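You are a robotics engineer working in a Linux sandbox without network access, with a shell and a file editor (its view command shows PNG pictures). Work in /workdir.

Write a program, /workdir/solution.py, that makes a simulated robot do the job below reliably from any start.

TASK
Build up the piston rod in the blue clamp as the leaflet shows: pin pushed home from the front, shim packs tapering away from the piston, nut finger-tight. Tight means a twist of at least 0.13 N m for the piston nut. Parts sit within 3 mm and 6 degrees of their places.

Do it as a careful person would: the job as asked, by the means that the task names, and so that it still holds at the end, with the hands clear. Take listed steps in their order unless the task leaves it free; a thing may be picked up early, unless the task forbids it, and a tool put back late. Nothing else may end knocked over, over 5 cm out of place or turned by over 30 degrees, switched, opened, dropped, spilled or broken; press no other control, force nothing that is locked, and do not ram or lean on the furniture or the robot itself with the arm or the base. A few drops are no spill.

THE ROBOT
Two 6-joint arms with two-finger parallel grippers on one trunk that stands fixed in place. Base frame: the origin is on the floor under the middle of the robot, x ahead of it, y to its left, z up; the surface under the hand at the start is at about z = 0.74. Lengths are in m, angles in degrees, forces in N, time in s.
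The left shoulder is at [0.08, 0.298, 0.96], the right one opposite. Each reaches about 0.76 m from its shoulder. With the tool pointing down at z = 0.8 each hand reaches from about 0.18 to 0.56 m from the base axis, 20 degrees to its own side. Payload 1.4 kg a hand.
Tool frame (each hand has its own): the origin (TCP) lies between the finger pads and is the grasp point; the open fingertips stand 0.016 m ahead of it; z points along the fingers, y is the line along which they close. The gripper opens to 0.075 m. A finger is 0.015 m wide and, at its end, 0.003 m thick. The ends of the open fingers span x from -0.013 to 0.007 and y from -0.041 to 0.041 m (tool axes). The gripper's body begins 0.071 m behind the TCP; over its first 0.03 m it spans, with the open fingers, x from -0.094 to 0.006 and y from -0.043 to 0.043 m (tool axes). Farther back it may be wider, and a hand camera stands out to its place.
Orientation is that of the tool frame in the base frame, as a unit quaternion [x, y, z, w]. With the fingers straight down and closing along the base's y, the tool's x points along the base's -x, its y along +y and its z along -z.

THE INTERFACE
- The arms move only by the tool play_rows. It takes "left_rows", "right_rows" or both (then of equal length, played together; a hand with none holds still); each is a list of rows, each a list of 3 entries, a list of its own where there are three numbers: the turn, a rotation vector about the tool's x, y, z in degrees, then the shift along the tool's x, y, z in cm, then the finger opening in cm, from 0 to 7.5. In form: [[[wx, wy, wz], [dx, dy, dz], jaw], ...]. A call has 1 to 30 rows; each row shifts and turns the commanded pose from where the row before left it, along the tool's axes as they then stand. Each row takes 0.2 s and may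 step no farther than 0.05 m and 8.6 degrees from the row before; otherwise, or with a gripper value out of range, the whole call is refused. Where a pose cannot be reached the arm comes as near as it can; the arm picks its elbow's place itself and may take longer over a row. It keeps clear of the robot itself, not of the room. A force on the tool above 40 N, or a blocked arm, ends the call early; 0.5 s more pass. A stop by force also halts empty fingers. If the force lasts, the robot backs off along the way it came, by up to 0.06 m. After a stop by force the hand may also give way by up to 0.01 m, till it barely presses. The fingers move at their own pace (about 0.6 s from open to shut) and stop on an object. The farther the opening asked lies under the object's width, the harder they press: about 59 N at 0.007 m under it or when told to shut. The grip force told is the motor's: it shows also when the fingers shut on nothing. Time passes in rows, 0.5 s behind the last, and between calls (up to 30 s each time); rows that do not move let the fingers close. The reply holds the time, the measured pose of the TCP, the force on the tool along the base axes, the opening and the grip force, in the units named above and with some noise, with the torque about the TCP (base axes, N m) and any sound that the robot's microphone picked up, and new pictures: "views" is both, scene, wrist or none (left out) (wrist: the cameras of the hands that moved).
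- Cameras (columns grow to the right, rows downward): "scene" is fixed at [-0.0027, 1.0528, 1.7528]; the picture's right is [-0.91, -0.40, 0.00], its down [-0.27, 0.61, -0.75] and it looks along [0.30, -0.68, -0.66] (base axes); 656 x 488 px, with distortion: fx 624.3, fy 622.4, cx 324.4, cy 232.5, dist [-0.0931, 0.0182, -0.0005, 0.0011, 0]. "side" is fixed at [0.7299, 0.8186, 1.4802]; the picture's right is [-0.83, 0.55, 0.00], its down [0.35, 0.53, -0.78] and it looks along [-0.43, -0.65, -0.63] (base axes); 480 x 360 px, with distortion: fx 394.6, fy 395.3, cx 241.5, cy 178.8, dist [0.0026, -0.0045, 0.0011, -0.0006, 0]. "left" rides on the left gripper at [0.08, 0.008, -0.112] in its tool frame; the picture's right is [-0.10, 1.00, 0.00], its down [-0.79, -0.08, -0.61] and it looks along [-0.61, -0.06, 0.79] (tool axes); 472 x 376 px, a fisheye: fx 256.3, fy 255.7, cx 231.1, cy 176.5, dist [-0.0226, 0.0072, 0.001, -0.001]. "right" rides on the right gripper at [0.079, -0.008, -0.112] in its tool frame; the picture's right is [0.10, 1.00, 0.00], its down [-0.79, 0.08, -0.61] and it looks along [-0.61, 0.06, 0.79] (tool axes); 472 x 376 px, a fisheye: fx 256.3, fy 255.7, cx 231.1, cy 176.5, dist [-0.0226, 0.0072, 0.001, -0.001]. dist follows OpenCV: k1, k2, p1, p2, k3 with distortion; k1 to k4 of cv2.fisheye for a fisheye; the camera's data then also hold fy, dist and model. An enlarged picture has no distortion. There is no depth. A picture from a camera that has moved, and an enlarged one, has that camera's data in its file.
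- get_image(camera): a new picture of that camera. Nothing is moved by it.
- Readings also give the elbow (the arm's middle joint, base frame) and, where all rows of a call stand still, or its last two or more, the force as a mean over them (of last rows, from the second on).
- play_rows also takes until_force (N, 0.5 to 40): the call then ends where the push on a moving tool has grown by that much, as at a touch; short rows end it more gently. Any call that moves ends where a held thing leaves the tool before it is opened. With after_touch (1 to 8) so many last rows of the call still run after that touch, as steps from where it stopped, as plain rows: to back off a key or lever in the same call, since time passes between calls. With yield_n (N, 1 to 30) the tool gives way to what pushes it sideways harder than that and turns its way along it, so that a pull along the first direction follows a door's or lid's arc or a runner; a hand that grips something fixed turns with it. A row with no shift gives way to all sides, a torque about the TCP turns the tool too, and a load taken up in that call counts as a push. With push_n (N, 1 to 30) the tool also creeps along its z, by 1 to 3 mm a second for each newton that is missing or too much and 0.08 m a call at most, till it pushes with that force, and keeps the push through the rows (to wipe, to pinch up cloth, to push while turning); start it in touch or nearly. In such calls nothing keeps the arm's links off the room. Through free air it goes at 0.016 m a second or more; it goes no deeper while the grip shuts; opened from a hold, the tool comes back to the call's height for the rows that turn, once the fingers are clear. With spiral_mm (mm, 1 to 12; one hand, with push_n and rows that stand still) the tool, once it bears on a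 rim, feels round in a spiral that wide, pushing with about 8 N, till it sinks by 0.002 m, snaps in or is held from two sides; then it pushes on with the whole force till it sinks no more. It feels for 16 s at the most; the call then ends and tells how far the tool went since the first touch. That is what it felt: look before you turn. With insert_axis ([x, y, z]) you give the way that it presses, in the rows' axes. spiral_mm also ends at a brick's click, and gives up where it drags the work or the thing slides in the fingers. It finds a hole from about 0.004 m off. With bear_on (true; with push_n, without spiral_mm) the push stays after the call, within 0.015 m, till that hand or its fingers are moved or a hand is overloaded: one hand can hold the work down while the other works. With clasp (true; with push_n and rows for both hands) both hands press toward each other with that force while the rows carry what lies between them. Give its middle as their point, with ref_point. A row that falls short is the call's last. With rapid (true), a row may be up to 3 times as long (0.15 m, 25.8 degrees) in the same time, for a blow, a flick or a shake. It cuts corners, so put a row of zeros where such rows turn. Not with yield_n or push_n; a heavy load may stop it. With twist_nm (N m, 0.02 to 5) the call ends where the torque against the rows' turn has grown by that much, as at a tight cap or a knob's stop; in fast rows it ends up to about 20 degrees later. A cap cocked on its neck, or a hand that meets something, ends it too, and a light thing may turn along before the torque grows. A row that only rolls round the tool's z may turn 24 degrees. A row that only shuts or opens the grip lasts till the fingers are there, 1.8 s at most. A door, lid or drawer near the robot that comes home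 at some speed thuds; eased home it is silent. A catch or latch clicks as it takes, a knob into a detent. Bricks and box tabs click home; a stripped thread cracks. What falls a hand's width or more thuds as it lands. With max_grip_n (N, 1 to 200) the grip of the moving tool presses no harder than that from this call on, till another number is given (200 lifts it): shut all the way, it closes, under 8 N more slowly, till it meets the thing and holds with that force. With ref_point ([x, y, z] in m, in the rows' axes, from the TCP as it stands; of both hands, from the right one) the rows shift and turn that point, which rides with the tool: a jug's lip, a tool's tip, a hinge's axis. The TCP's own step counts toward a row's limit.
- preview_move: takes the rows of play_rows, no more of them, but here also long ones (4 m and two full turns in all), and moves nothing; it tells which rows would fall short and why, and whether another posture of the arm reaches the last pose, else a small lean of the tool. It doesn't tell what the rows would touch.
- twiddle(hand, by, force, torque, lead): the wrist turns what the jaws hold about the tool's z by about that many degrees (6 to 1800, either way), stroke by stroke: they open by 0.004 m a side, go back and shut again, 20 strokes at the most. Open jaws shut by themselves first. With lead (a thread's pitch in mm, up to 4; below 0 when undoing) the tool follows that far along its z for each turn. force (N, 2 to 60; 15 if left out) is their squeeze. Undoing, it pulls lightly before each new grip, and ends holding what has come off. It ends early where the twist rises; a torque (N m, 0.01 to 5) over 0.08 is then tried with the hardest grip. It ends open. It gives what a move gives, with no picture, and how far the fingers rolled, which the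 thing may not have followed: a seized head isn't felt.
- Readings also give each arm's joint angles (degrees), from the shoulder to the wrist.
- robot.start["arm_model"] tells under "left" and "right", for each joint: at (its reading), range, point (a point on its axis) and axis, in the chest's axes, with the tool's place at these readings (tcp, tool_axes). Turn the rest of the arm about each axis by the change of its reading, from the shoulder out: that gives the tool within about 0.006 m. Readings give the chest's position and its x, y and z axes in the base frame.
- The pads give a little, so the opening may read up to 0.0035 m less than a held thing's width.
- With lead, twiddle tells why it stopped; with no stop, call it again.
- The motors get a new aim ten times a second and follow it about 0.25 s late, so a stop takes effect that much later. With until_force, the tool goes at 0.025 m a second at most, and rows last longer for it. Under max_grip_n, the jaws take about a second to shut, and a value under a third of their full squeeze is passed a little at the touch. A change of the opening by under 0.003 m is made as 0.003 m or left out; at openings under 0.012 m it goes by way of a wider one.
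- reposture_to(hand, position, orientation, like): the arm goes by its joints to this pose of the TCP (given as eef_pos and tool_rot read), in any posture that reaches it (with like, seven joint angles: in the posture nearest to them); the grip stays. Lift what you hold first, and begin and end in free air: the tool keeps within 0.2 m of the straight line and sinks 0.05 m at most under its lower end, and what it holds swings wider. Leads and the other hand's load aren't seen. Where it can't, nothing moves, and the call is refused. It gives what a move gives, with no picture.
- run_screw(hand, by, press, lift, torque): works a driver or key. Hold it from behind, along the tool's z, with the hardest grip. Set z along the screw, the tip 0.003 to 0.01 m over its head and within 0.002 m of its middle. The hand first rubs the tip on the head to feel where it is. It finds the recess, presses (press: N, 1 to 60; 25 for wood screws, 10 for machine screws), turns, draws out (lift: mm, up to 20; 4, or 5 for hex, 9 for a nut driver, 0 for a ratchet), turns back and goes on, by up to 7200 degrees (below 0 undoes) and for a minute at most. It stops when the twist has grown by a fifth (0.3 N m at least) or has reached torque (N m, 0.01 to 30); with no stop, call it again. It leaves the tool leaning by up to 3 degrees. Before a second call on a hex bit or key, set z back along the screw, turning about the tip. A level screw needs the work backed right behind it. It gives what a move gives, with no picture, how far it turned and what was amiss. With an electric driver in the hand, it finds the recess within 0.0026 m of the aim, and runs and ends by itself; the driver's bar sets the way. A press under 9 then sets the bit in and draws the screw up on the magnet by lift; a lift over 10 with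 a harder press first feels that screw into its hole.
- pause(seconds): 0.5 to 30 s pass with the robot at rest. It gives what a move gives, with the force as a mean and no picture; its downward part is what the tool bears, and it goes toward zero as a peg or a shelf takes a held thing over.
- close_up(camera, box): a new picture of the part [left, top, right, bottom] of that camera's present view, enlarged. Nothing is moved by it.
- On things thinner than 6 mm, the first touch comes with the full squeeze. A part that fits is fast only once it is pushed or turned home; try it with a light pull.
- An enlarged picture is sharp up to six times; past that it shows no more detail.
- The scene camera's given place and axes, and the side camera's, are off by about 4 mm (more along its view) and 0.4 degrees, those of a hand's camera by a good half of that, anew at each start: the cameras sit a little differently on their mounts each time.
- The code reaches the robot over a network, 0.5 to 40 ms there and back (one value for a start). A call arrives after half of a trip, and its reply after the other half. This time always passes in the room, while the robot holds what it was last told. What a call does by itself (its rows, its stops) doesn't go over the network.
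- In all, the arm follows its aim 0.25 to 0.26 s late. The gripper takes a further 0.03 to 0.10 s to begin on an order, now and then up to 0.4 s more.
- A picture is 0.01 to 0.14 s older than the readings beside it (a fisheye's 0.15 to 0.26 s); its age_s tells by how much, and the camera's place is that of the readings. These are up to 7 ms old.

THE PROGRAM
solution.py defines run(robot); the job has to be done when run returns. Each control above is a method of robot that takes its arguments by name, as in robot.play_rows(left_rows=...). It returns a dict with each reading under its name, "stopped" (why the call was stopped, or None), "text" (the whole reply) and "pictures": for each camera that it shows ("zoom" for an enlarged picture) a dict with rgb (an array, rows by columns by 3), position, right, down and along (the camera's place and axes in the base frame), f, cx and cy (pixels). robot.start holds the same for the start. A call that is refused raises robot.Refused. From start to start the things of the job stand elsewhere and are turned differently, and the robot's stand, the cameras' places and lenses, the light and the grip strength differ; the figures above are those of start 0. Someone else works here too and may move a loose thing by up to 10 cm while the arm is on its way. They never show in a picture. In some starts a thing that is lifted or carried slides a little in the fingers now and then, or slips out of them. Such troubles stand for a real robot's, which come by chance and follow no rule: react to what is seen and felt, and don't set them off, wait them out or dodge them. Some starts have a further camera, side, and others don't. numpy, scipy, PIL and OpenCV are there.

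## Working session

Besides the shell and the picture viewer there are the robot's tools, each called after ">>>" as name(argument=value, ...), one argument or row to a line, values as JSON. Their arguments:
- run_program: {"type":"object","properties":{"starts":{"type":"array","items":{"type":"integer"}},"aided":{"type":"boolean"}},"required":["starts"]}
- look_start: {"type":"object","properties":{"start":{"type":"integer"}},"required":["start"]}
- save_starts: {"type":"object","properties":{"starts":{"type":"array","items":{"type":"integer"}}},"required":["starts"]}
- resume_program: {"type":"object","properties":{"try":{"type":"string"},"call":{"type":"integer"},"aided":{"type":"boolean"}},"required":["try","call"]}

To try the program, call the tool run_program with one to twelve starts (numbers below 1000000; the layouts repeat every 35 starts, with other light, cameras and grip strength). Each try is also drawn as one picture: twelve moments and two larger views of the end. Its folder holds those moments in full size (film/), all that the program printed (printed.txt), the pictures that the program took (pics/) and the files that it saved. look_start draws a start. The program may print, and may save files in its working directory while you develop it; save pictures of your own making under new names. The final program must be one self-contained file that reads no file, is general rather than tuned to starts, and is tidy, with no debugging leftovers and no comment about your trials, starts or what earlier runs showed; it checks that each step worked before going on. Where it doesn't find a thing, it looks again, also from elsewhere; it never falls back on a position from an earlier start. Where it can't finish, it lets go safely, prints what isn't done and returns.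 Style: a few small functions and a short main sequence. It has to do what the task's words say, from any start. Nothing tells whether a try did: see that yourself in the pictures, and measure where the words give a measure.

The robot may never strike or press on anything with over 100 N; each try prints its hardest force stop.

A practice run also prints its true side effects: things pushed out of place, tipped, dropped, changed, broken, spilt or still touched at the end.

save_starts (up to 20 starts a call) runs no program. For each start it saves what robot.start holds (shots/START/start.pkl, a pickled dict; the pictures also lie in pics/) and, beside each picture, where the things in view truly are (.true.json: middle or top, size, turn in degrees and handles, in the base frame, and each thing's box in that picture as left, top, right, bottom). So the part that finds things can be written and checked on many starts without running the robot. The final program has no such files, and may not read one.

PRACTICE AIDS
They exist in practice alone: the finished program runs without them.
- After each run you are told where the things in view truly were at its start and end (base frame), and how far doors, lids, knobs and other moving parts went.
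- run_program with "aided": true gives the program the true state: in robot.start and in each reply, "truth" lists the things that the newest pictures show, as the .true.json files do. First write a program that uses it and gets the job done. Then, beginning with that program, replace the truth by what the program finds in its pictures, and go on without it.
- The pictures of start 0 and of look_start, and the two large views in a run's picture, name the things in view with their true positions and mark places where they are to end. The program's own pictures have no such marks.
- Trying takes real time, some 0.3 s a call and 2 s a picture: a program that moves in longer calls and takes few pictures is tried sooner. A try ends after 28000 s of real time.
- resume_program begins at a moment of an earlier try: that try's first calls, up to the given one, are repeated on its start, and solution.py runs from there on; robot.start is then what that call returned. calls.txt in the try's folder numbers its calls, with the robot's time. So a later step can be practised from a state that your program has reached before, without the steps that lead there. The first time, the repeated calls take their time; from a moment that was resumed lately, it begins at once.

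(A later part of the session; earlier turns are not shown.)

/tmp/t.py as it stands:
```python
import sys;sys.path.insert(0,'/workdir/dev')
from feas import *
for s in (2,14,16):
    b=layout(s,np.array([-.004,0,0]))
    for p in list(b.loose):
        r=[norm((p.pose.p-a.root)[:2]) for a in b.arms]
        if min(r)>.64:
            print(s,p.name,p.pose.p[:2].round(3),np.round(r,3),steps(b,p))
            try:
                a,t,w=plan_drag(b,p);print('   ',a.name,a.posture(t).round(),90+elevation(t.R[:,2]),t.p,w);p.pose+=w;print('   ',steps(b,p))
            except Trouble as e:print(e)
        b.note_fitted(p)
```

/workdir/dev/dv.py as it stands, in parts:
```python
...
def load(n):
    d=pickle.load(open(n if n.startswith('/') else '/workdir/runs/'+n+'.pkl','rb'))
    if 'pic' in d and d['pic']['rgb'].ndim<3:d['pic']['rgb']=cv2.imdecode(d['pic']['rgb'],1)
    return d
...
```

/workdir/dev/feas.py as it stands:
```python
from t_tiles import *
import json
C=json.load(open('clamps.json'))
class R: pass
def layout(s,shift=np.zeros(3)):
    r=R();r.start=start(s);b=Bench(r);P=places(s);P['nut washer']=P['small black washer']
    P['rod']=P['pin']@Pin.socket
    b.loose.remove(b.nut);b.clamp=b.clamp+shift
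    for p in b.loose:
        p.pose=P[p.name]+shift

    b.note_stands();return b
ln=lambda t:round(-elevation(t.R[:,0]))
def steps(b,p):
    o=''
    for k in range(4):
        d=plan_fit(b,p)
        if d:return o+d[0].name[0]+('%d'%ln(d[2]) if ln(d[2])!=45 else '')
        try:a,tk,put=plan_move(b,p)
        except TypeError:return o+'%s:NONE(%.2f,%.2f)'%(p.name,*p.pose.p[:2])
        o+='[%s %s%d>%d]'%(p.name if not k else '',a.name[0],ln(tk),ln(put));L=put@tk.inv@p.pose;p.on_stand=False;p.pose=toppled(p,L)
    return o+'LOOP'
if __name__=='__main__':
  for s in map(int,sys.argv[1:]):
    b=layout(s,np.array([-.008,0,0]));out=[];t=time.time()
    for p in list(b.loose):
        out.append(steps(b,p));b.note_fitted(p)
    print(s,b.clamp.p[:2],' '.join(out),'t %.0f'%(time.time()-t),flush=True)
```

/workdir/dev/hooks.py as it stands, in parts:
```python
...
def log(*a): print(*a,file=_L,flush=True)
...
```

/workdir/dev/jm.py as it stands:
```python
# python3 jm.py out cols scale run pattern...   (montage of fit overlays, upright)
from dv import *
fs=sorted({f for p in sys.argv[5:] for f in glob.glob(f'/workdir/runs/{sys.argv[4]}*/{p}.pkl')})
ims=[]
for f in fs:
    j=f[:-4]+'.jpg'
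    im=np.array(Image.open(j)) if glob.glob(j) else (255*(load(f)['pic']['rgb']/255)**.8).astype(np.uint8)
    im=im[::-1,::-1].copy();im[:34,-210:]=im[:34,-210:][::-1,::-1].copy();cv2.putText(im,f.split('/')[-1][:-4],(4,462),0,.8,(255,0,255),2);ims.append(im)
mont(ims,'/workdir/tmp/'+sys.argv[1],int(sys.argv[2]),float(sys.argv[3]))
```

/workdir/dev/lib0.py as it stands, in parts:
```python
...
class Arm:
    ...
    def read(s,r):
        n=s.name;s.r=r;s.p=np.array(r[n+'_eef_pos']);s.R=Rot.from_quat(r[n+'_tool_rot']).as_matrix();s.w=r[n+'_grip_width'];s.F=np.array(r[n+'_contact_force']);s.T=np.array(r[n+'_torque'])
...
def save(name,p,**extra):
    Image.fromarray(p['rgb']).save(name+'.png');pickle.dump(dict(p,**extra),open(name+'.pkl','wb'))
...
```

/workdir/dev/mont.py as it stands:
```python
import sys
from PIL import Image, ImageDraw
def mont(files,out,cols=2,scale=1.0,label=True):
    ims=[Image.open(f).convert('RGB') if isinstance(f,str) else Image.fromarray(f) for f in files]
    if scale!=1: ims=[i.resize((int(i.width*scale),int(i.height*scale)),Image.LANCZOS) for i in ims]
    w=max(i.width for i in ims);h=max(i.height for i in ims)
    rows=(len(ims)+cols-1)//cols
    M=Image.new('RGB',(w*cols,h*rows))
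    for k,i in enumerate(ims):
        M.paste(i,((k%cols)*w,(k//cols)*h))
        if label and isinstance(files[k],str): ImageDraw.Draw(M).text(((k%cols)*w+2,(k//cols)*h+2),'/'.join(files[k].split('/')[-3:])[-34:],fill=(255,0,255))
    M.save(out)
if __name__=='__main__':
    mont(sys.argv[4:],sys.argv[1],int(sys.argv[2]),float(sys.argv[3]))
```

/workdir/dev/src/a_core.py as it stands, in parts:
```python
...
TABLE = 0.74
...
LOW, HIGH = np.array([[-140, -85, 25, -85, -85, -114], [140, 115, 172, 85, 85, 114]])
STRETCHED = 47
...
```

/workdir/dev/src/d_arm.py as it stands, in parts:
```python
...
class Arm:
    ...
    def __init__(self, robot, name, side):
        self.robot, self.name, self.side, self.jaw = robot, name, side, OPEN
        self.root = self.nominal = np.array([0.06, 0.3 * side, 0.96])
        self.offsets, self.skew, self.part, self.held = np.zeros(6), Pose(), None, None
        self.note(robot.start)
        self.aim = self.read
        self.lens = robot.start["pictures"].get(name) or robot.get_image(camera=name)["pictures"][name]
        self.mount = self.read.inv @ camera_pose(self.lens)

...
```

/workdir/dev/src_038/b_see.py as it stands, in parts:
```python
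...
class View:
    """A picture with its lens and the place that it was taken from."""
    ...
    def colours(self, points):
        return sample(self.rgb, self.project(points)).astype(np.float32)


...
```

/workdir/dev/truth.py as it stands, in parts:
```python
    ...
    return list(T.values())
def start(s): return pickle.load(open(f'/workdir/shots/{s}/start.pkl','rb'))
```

View /workdir/tmp/a.jpg

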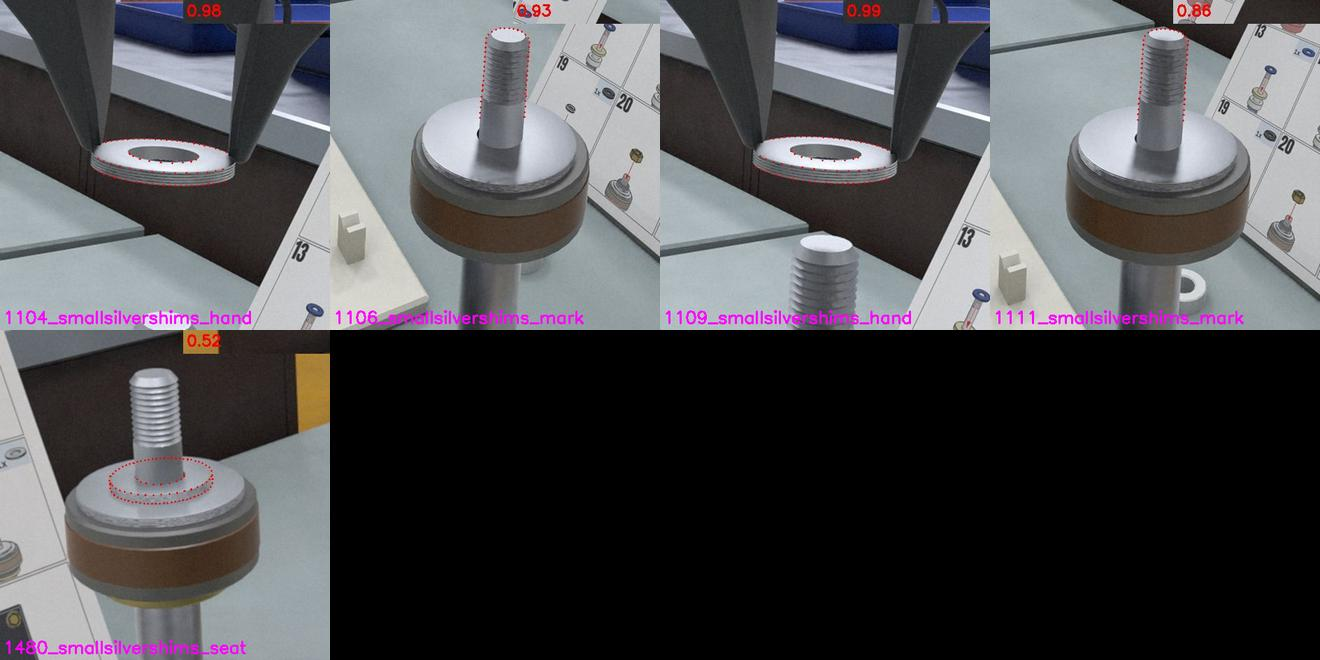

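View /workdir/tmp/b.jpg

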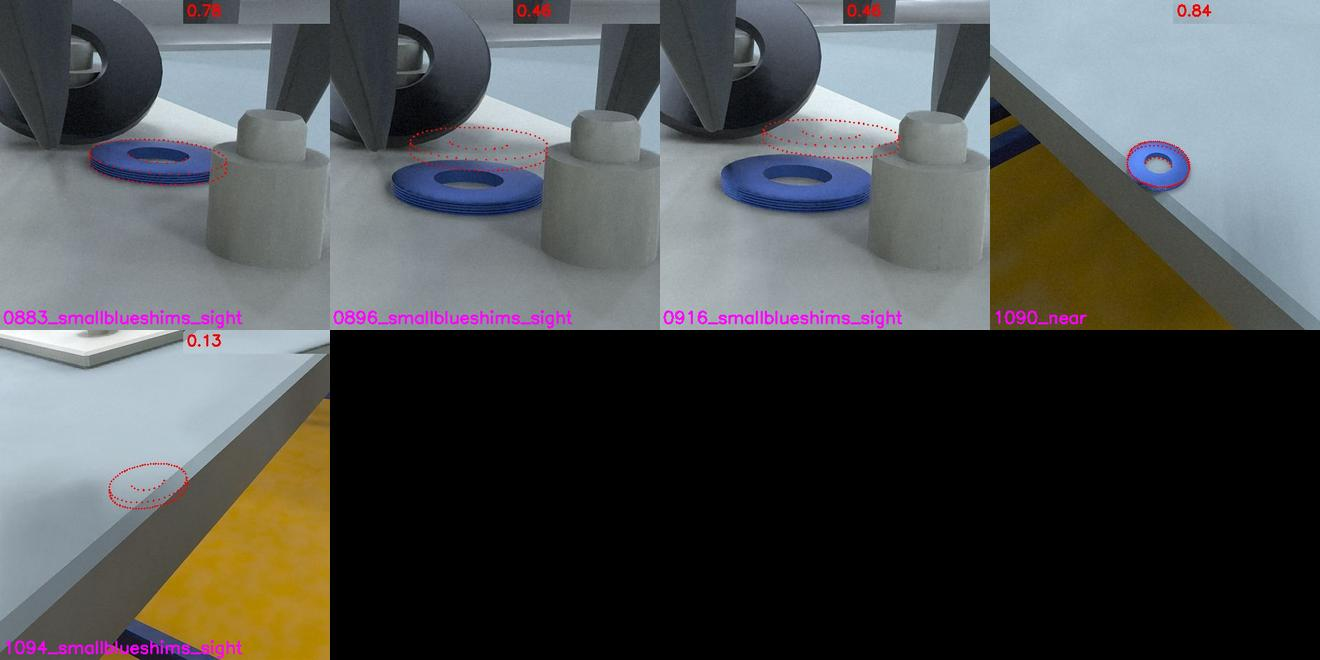

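```bash
cd /workdir; ls shots | wc -l; ls shots/10 shots/10/pics; cat > dev/t_tab.py <<'E'
from dv import *
ims=[]
for s in range(35):
    try:d=pickle.load(open(f'/workdir/shots/{s}/start.pkl','rb'))
    except Exception as e:continue
    v=View(d['pictures']['scene'])
    x,y=np.mgrid[.95:0:-.005,.75:-.65:-.005];P=np.stack([x,y,0*x+TABLE],-1)
    im=v.colours(P).astype(np.uint8).copy()
    cv2.rectangle(im,(int((.75-.55)/.005),int((.95-.5)/.005)),(int((.75+.4)/.005),int((.95-.3)/.005)),(255,0,0),1)
    cv2.putText(im,str(s),(3,18),0,.6,(255,0,255),2);ims.append(im)
rows=[np.hstack(ims[k:k+5]) for k in range(0,35,5)]
Image.fromarray(np.vstack(rows)).save('/workdir/tmp/a.jpg',quality=85)
E
cd dev; python3 t_tab.py
```

```text
37
shots/10:
pics
start.pkl

shots/10/pics:
000_left.json
000_left.png
000_left.true.json
000_right.json
000_right.png
000_right.true.json
000_scene.json
000_scene.png
000_scene.true.json
000_side.json
000_side.png
000_side.true.json
```

View /workdir/tmp/a.jpg

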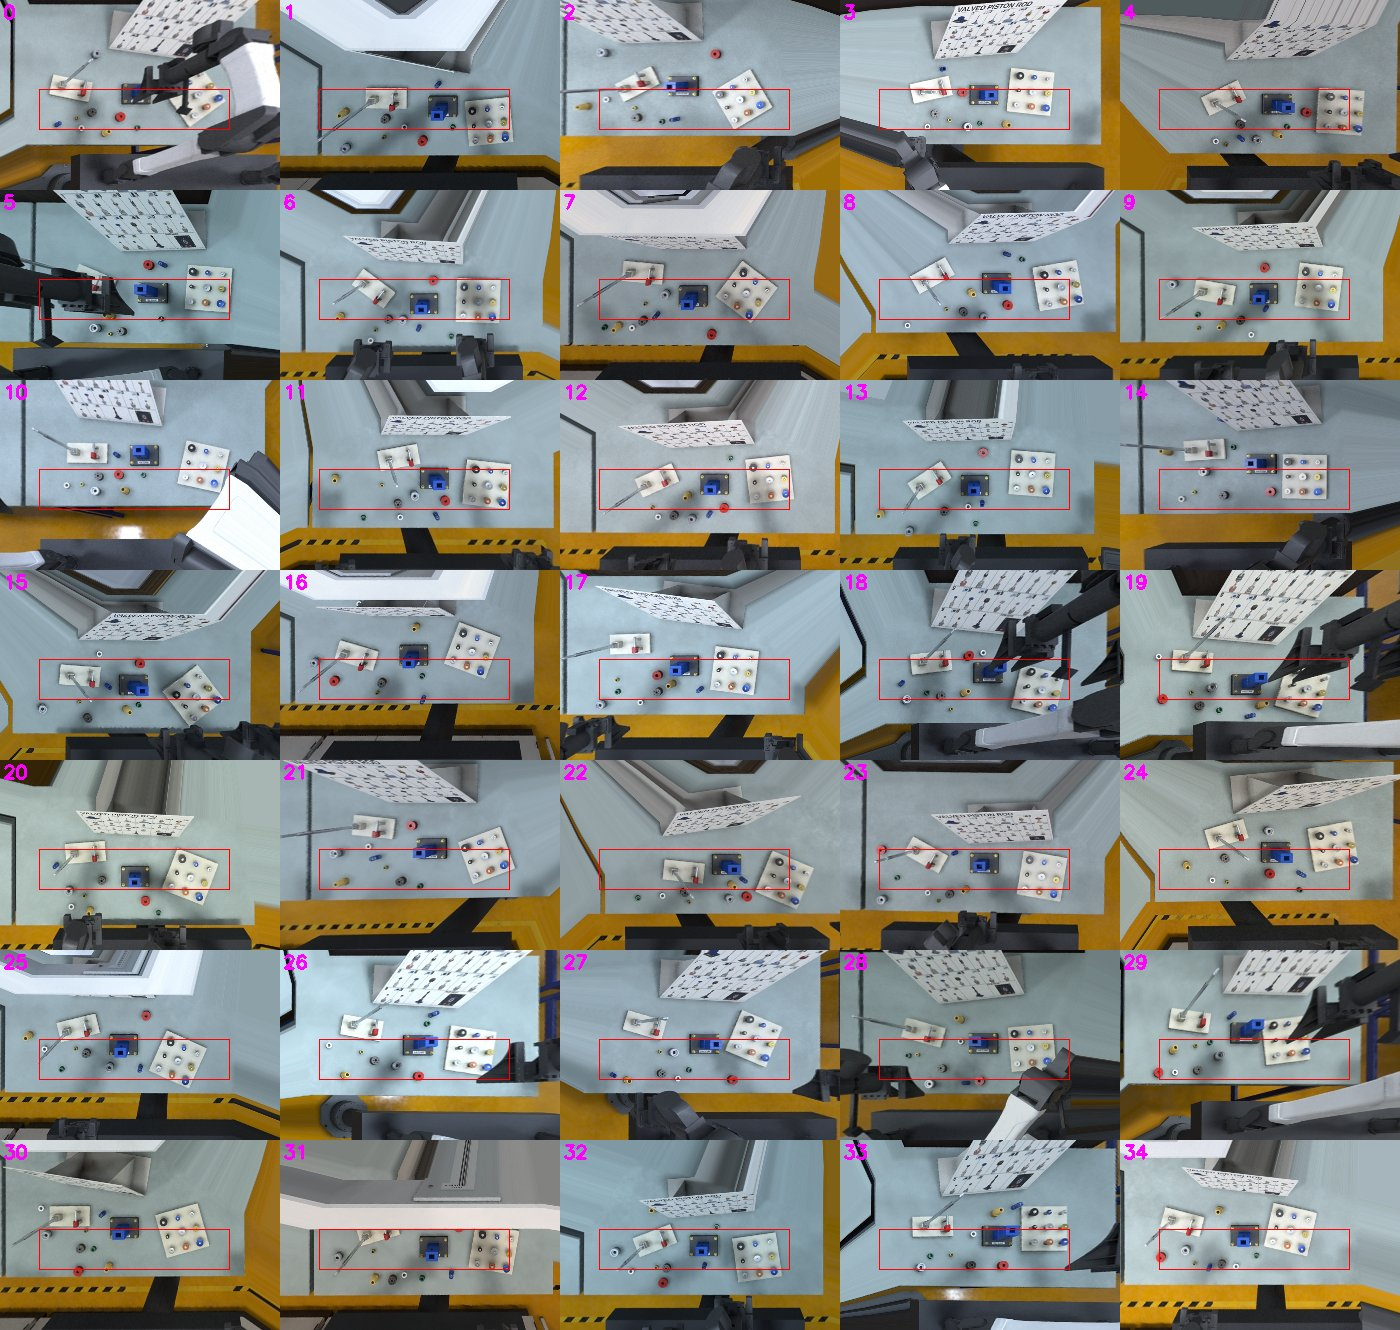

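```bash
cd /workdir
cat > dev/t_thin.py <<'E'
import glob,re
W={'bump washer':38,'seal keeper':32,'stop plate':30,'small blue shims':23,'large blue shims':35,'large silver shims':35,'medium silver shims':28,'small silver shims':21,'nut washer':19}
for f in sorted(glob.glob('/workdir/runs/0[34]*_start*/log.txt')):
    if f.split('/')[3][:3] not in('036','037','038','039','040'):continue
    L=open(f).read().split('\n');name=None;z=None
    for i,l in enumerate(L):
        if l.startswith('=='):name=re.match(r'== (.*) \d+ #',l)[1];att=int(re.match(r'== .* (\d+) #',l)[1])
        m=re.match(r' (plan|move) (\w+) lean (-?\d+)',l)
        if m:kind,lean=m[1],m[3];z=float(re.findall(r'\[([^\]]*)\]',l)[2].split()[2])
        if l.startswith(' grip') and name in W and att>0 and z<.7685:
            w=float(l.split(' w ')[1].split()[0])*1000;err=re.findall(r'\[([^\]]*)\]',l)
            nxt=next((x for x in L[i+1:] if x.startswith(('TROUBLE',' grip',' down',' seat','DONE',' DROP'))),'')
            print(f.split('/')[3],name[:13].ljust(13),kind,lean.rjust(3),'dw %5.1f'%(W[name]-w),'err',' '.join(err[0].split()).ljust(16),'rot',' '.join(err[1].split()).ljust(15),nxt[:22])
E
python3 dev/t_thin.py
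```

```text
Traceback (most recent call last):
  File "/workdir/dev/t_thin.py", line 7, in <module>
    if l.startswith('=='):name=re.match(r'== (.*) \d+ #',l)[1];att=int(re.match(r'== .* (\d+) #',l)[1])
                               ~~~~~~~~~~~~~~~~~~~~~~~~~~~~^^^
TypeError: 'NoneType' object is not subscriptable
```

```bash
cd /workdir; sed -i "s/if l.startswith('=='):name/if l.startswith('==') and not re.match(r'== (.*) \\\\d+ #',l):name=l[3:].split(' #')[0];att=1\n        elif l.startswith('=='):name/" dev/t_thin.py; python3 dev/t_thin.py
```

```text
038_start25 bump washer   plan  40 dw   1.3 err -0.9 0.8 -1.1    rot -0.2 -0. -0.3    seat [ 0.6 -1.4 -0.5]
038_start27 large blue sh plan  45 dw   1.5 err 1.3 0.5 -1.4     rot 0.4 -0.5 -0.2    seat [-0.9  0.8  0.4]
038_start29 small blue sh move  45 dw   1.2 err 1.2 1. -1.       rot 0.2 -0.5 -0.2    down #581 err [ 0.3  
038_start29 small blue sh plan  50 dw   1.5 err 2.2 -2.8 -0.4    rot -0.6 -0.4 0.     seat [ 0.2 -0.2  0.1]
038_start29 small silver  plan  45 dw   1.2 err 0.1 -0.1 -1.2    rot -0.9 -0.7 0.1    seat [0.2 0.1 0.1][-0
038_start3 medium silver move  15 dw   1.0 err -0.7 0.6 -2.4    rot 0.1 -0. 0.2      down #816 err [ 2.9 -
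038_start3 medium silver plan  45 dw  27.8 err 2.2 -2.2 -1.2    rot -0.1 -0.7 -0.5   grip #846 err [ 0.6  
038_start3 medium silver plan  45 dw  28.0 err 0.6 0.5 -1.9     rot -0.3 -0.2 -0.2   grip #862 err [ 1.8 -
038_start3 medium silver plan  45 dw  27.6 err 1.8 -1.9 -1.2    rot -0.3 -0.2 0.3   TROUBLE the grip misse
038_start3 medium silver plan  45 dw   1.6 err 2.3 -0.2 -1.1    rot -0.2 -0.3 -0.1  TROUBLE it slipped out
038_start32 seal keeper   plan  45 dw   1.2 err 1.2 0.5 -0.7     rot -0.1 -0.1 -0.1   seat [-0.3  0.6 -0.7]
038_start32 small blue sh plan  45 dw   1.0 err -0.1 1.2 -1.1    rot 0.1 0.2 0.1      seat [-0.5  0.7 -0.3]
038_start32 large blue sh plan  25 dw  35.0 err 4.8 0.7 -4.3     rot -0.1 -0.5 0.1    grip #876 err [ 4.7  
038_start32 large blue sh plan  25 dw  35.0 err 4.7 1.5 -4.2     rot 0.4 -0.4 0.3     grip #890 err [ 1.9  
038_start32 large blue sh plan  25 dw  24.4 err 1.9 1.1 -5.1     rot 0.2 -0.4 -0.5   TROUBLE the grip misse
038_start32 large blue sh plan  45 dw   1.2 err 0.5 1. -1.1      rot -0. 0.5 -0.1     seat [-0.1 -0.2  0.1]
038_start32 medium silver plan  45 dw   1.4 err -0.7 -0.4 -0.7   rot 0.1 -0.4 0.      seat [-0.1 -0.8 -0.2]
038_start8 large blue sh plan  40 dw   1.5 err 0.2 0.3 -1.2     rot 0.2 0.4 0.       seat [-0.9  0.2  0.5]
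038_start9 bump washer   move  30 dw   1.3 err -0.6 0.3 -0.1    rot 0.2 0. -0.       down #311 err [1.  1.
038_start9 bump washer   plan  45 dw   1.4 err 1.6 -2.7 -0.4    rot -0.3 -0.1 -0.1   seat [-0.  -0.8 -0.6]
038_start9 stop plate    plan  40 dw   1.3 err 2.2 -0.4 -1.3    rot 0.1 -0.6 -0.1    seat [0.3 0.2 1.8][ 0
038_start9 small blue sh plan  45 dw   1.2 err 1.5 0.4 -1.5     rot 0.3 -0.7 -0.1    seat [ 0.  -0.3 -0. ]
040_start10 small blue sh move  45 dw  23.0 err -1.7 1.4 -1.7    rot 0.6 -2.1 0.6     grip #906 err [ 0.7  
040_start10 small blue sh move  45 dw  23.0 err 0.7 0.7 -2.4     rot -0.1 -3.1 0.2    grip #924 err [ 3.7  
040_start10 small blue sh move  45 dw  23.0 err 3.7 2. -1.9      rot 0.3 -2. 0.2     TROUBLE the grip misse
040_start10 small blue sh move  30 dw   0.9 err 0.2 1.7 -2.      rot 0.9 -1.2 0.      down #1010 err [ 2.5 
040_start10 small blue sh plan  50 dw   1.9 err -0.1 -1.8 -2.1   rot -2.2 -1.5 -0.7  TROUBLE it slipped out
040_start14 bump washer   move  45 dw   1.0 err -0.4 0.4 -1.8    rot 0.1 0.3 0.3      down #432 err [-0.7  
040_start14 bump washer   plan  45 dw   1.3 err 0.1 -0.5 -1.7    rot -1. -2. -0.2     seat [-0.6 -1.  -0.3]
040_start14 medium silver plan  45 dw   1.1 err 0.7 -1.8 -1.7    rot -1.8 -1.1 -0.2   seat [-0.3  0.1  0.1]
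040_start15 stop plate    plan  45 dw   1.1 err 2.1 -0.2 -2.     rot 0.8 -2.2 -0.2    seat [ 0.8 -1.1  0.2]
040_start15 large silver  plan  30 dw   1.2 err 1.9 -3.7 -2.8    rot -2. -0.6 0.3     seat [ 3.2 -1.5 -1.4]
040_start15 small silver  move  -0 dw   0.9 err -1.6 1.5 -4.7    rot 0. -0.8 -0.2     down #1079 err [ 1.3 
040_start15 small silver  plan  45 dw   1.6 err 3.6 -2.8 -2.     rot -1.5 -2.3 -0.3  TROUBLE it slipped out
```

```bash
cd /workdir; sed 's/and att>0 and z<.7685/and att==0/; s/not in(.*):continue/!="039":continue/' dev/t_thin.py > tmp/t.py; python3 tmp/t.py | awk '{for(i=1;i<=NF;i++)if($i=="dw")printf "%s ", $(i+1)} END{print ""}' | tr ' ' '\n' | sort -n | uniq -c | tr '\n' ';'; echo; grep -E '#10(2[2-9]|3[0-5]) ' runs/040_start10/verbose.txt | cut -c1-150; cd dev; python3 jm.py a.jpg 4 .7 040_start22 '01[23]?_rod_hand' '014[0-2]_rod_hand'
```

```text
      1 ;      3 0.8;     12 0.9;     44 1.0;     24 1.1;     11 1.2;      5 1.3;
#1022 l smallblueshims_sight cmd [1.4 1.  0.1] went [2.1 1.2 0.3] lead [ 2.   1.3 -2.1] F [-1.2  0.4 -0.2] w 0.0349 0.1 T [-0.01  0.    0.01]
#1023 l smallblueshims_sight cmd [-0.7 -0.2 -0.2] went [ 0.   0.  -0.1] lead [ 1.3  1.1 -2.2] F [ 0.4  0.7 -0.6] w 0.0349 0.1 T [ 0.03 -0.02  0.04]
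#1024 l smallblueshims_sight cmd [-0.7 -0.2 -0.1] went [ 0.1 -0.5  0.4] lead [ 0.4  1.5 -2.7] F [0.6 0.  0.5] w 0.0349 0.1 T [-0.02  0.    0.02]
#1025 l smallblueshims_sight cmd [-0.8  0.3 -0.5] went [-0.3 -0.4  0.2] lead [-0.1  2.2 -3.4] F [-1.   1.1 -0.3] w 0.0349 0.1 T [ 0.06  0.   -0.03]
#1026 l smallblueshims_sight cmd [-0.5  0.7 -0.7] went [ 0.   0.4 -0.5] lead [-0.6  2.6 -3.6] F [0.  0.2 0.5] w 0.0349 0.1 T [-0.03  0.01  0.02]
#1027 l smallblueshims_sight cmd [ 0.  0. -3.] went [ 0.3 -0.1 -1.6] lead [-0.9  2.7 -5. ] F [0.8 0.2 0.9] w 0.0349 0.1 T [ 0.08  0.   -0.01]
#1028 l smallblueshims_sight cmd [ 0.  0. -3.] went [-0.1 -1.1 -0.1] lead [-0.8  3.8 -7.9] F [-0.7  0.6  2.3] w 0.0349 0.0 T [-0.01  0.05 -0.01]
#1029 l smallblueshims_sight cmd [-2.3  3.1 -3. ] went [-0.3  0.1 -0.3] lead [ -2.8   6.8 -10.6] F [0.6 0.6 2. ] w 0.0349 0.0 T [ 0.01  0.02 -0.02]
#1030 l smallblueshims_sight cmd [-1.1  1.6 -3. ] went [ 0.4  0.2 -0.2] lead [ -4.4   8.2 -13.4] F [-1.4  1.5  3.5] w 0.0349 0.0 T [-0.01  0.06 -0.04]
#1031 l smallblueshims_sight cmd [-1.2  1.6 -3. ] went [ 0.4  0.9 -0.6] lead [ -6.    8.8 -15.8] F [-1.1  0.9  3.5] w 0.0349 0.0 T [ 0.    0.04 -0.05]
#1032 l smallblueshims_sight cmd [ 1.6 -2.   3.4] went [-0.4 -0.5  0.2] lead [ -4.    7.3 -12.6] F [-0.7  4.7  4.9] w 0.0349 0.0 T [-0.08  0.02 -0.08]
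#1033 l smallblueshims_sight cmd [0. 0. 0.] went [-0.8 -1.2  0.1] lead [ -3.2   8.5 -12.7] F [-1.   1.7  1.9] w 0.0211 22.6 T [ 0.   -0.01  0.  ]
#1034 l smallblueshims_sight cmd [-0.  0.  5.] went [0.8 0.3 0.5] lead [-4.   8.2 -8.2] F [ 0.2 -1.2 -1.4] w 0.0211 22.4 T [-0.07 -0.01 -0.02]
```

View /workdir/tmp/a.jpg

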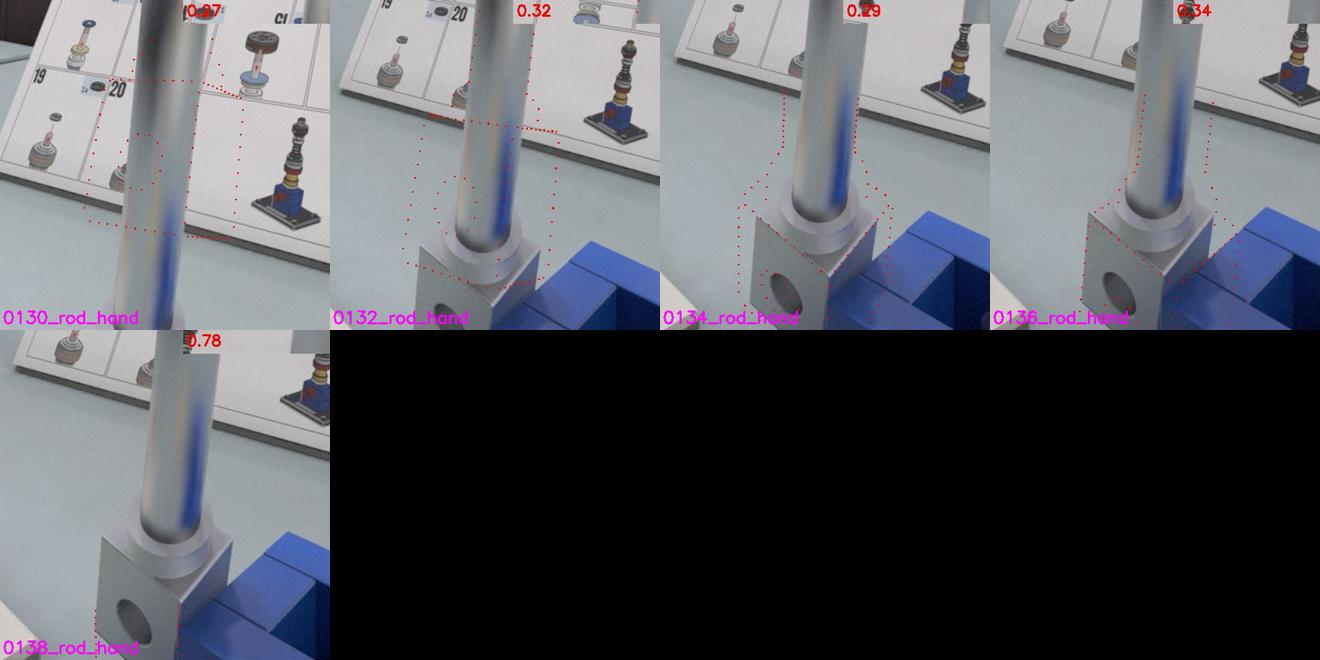

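```bash
cd /workdir; for s in 33 34 35 36 37 38 40 42 43 44; do echo "## $s: gaps $(grep 'pin gap' runs/039_start$s/log.txt | awk '{printf "%s ", $3}') | nut $(grep -E '^ nut' runs/039_start$s/log.txt | sed -E 's/ #.*//; s/\]\[[^]]*\]/]/' | tr -s ' ' | tr '\n' ' ') | $(grep 'tight h' runs/039_start$s/log.txt | awk '{printf "%s ", $7}') $(grep -c stroke runs/039_start$s/log.txt)"; done; ls runs/039_start38 | grep -v -E 'pkl|jpg|\.pk'; tail -12 runs/039_start38/log.txt | cut -c1-150
```

```text
## 33: gaps 2.0 -1.0 -0.1  | nut  nut [2.6 0. 6.7] 0.91  nut [ 2.7 0.3 -0.4] 0.86  | 0.11 0.15 0.23 0.31  18
## 34: gaps 3.3 0.8 0.7  | nut  nut [ 0.6 -2.5 6.4] 0.96  nut [ 1. -2.4 -0.9] 0.84  | 0.09 0.29  18
## 35: gaps 5.3 0.5 0.4  | nut  nut [0.4 0.2 6.8] 0.91  nut [ 0.7 -0.1 -0.7] 0.77  | 0.07 0.16 0.16 0.22 0.21 0.24 0.24 0.29  19
## 36: gaps 33.2 -0.9 -0.2  | nut  nut [ 0.6 -1.8 6.6] 0.88  nut [ 1.1 -1.3 -0.5] 0.88  | 0.04 0.29  19
## 37: gaps 3.8 0.5 1.6 0.5  | nut  nut [ 2.3 -1.8 6.2] 0.99  nut [ 2.4 -1.2 -0.5] 0.83  | 0.11 0.12 0.28  19
## 38: gaps -0.0 1.0  | nut  nut [-0.8 1.1 7.6] 0.98  nut [-0.3 0.2 -0.3] 0.77  | 0.08 0.20 0.12 0.11 0.17 0.17 0.34  19
## 40: gaps 31.4 -0.8 -1.1  | nut  nut [-0.7 0.2 7.3] 0.84  nut [0.1 0.3 0. ] 0.8  | 0.10 0.13 0.15 0.16 0.29  19
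## 42: gaps 33.9 -0.6 -0.5  | nut  nut [-0. -0.1 6.7] 0.95  nut [ 0.4 -0.5 -0.5] 0.77  | 0.07 0.13 0.11 0.14 0.16 0.18 0.37  19
## 43: gaps 2.9 -0.9 -0.9  | nut  nut [1.4 2.8 6.8] 0.91  nut [ 0.9 2.6 -0.4] 0.85  | 0.14 0.13 0.21 0.25 0.23 0.23 0.32  19
## 44: gaps 23.4 -0.8 -0.8  | nut  nut [ 1.8 -1.4 6.4] 0.92  nut [ 1.4 -1.8 -0.8] 0.84  | 0.10 0.24 0.25 0.14 0.20 0.26 0.20 0.29  19
calls.txt
film
film.png
log.txt
pics
printed.txt
solution.py
verbose.txt
 nut [-0.3  0.2 -0.3][-0.1 -0.3  3.3] 0.77 #1054 t=1099 real=2390 cpu=96
  tight h -30.5 lag 0.1 twist 0.08 0.08 [ 0.4 -0.9  0.3] 0.016
  tight h -34.5 lag 0.7 twist 0.20 0.2 [ 0.3 -0.3  1.5] 0.016
  tight h -36.5 lag 0.6 twist 0.12 0.11 [-1.5 -0.6 -0.7] 0.016
  tight h -38.5 lag 1.2 twist 0.11 0.11 [-0.5  0.3  0.6] 0.016
  tight h -40.5 lag 1.1 twist 0.17 0.17 [ 0.9 -0.9  1.5] 0.016
  tight h -42.5 lag 1.2 twist 0.17 0.16 [-1.6 -0.4  0.8] 0.016
  tight h -44.5 lag 1.2 twist 0.34 0.33 [-3.   0.1  0.4] 0.016
 mark [-0.7 -1.9 -0. ][-0.  -0.3 -0. ] 0.67
 seat [-1.   0.6  0.3][-0.  -0.6  0.3] 0.97
pin gap 1.0 #1071 t=1116 real=2488 cpu=97
END #1072 t=1120 real=2490 cpu=97
```

```bash
cd /workdir; cat runs/039_start38/printed.txt | cut -c1-300 | head -20; for f in runs/02[4-9]*/log.txt runs/03[0-5]*/log.txt; do n=$(grep -c 'tight h' $f); if [ $n -gt 0 ]; then echo "${f:5:12}: $(grep 'tight h' $f | awk '{printf "%s(%s) ", $7,$5}' | cut -c1-260)"; fi; done; grep stroke runs/039_start38/log.txt | cut -c1-110 | tail -8
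```

```text
029_start10/: 0.05(0.9) 0.47(1.9) 0.41(1.9) 0.58(2.7) 0.66(2.6) 0.66(2.6) 0.65(2.7) 0.71(2.5) 0.62(2.7) 0.58(2.6) 0.59(2.5) 0.43(1.9) 0.43(1.4) 0.45(1.7) 0.33(1.8) 0.30(1.5) 0.37(1.3) 0.27(1.3) 0.07(0.9) 0.16(1.2) 0.09(1.4) 0.14(-0.6) 0.18(1.3) 0.06(1.8) 0.15(1.1) 0.12(1.3)
029_start21/: 0.03(0.2) 0.06(0.3) 0.06(0.4) 0.08(0.5) 0.07(0.5) 0.03(0.4) 0.09(0.3) 0.06(0.2) -0.00(0.3) 0.07(0.3) 0.03(0.2) 0.08(0.1) 0.10(0.0) 0.03(0.9) 0.20(1.3) 0.23(1.3) 0.20(1.4) 0.46(2.0) 0.49(2.0) 0.62(2.4) 0.63(2.5) 0.59(2.5) 0.54(2.5) 0.51(2.3) 0.54(2.2) 0.48(2.2)
029_start8/l: 0.19(0.4) 0.20(0.7) 0.15(0.9) 0.45(1.6) 0.62(2.1) 0.66(2.4) 0.73(2.8) 0.74(3.2) 0.65(3.2) 0.65(3.0) 0.65(2.6) 0.57(2.7) 0.52(2.3) 0.53(2.2) 0.47(2.2) 0.42(1.6) 0.46(1.6) 0.00(1.3) 0.21(0.6) 0.53(1.9) 0.69(2.4) 0.73(2.7) 0.75(2.5) 0.65(2.4) 0.69(1.9) 0.60(1.6) 
029_start9/l: 0.13(0.7) 0.20(1.1) 0.17(1.3) 0.19(1.4) 0.25(1.1) 0.29(1.7) 0.35(1.7) 0.47(1.9) 0.44(2.0) 0.55(2.1) 0.44(1.9) 0.43(2.1) 0.39(1.7) 0.35(1.6) 0.34(2.1) 0.29(1.2) 0.03(0.9) 0.18(0.7) 0.33(1.0) 0.38(0.9) 0.29(1.6) 0.30(1.7) 0.33(1.5) 0.23(1.0) 0.03(0.4) 
035_start11/: 0.07(1.1) 0.15(1.0) 0.21(1.5) 0.20(1.5) 0.27(1.5) 
035_start20/: 0.13(0.8) 0.14(1.0) 0.16(1.2) 0.14(1.1) 0.20(1.2) 0.18(1.7) 0.20(1.6) 0.23(1.5) 0.21(1.5) 0.27(1.4) 0.29(1.6) 
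035_start24/: 0.09(1.0) 0.13(1.3) 0.25(1.4) 0.16(1.7) 0.16(1.6) 0.19(1.7) 0.20(1.7) 0.24(1.8) 0.42(2.0) 
 stroke None 0.04 #1035 err [ 0.1 -1.3  0. ] rot [-0.  -0.3  0.1] F [ 0.   0.8 -0.3] w 0.0163 16.2
 stroke None 0.08 #1037 err [ 0.7 -1.  -0.6] rot [-0.  -0.3  0.2] F [-3.8  0.8 -1.3] w 0.0162 18.7
 stroke None 0.00 #1039 err [ 0.5 -1.2 -0.4] rot [ 0.3 -0.3  0.5] F [ 1.1 -0.6  0.5] w 0.0163 20.2
 stroke None 0.08 #1041 err [-0.1 -0.5  0.1] rot [-0.  -0.1  0.1] F [-3.1  0.4 -1.8] w 0.0163 15.7
 stroke None 0.05 #1043 err [-0.5 -1.7  0.3] rot [-0.2 -0.2  0.3] F [-3.5  1.3 -0.5] w 0.0163 15.8
 stroke None 0.07 #1045 err [-0.8 -2.1 -0.5] rot [ 0.1 -0.2  0.1] F [-3.6  0.5 -2. ] w 0.0162 20.0
 stroke None 0.05 #1047 err [ 0.  -1.3 -2.5] rot [ 0.1 -0.2  0.3] F [-3.1  0.9 -2. ] w 0.0163 20.0
 stroke stopped in row 6 (left hand): the torque grew by the amount  -0.00 #1049 err [-2.3 -4.6  1.7] rot [-0.
```

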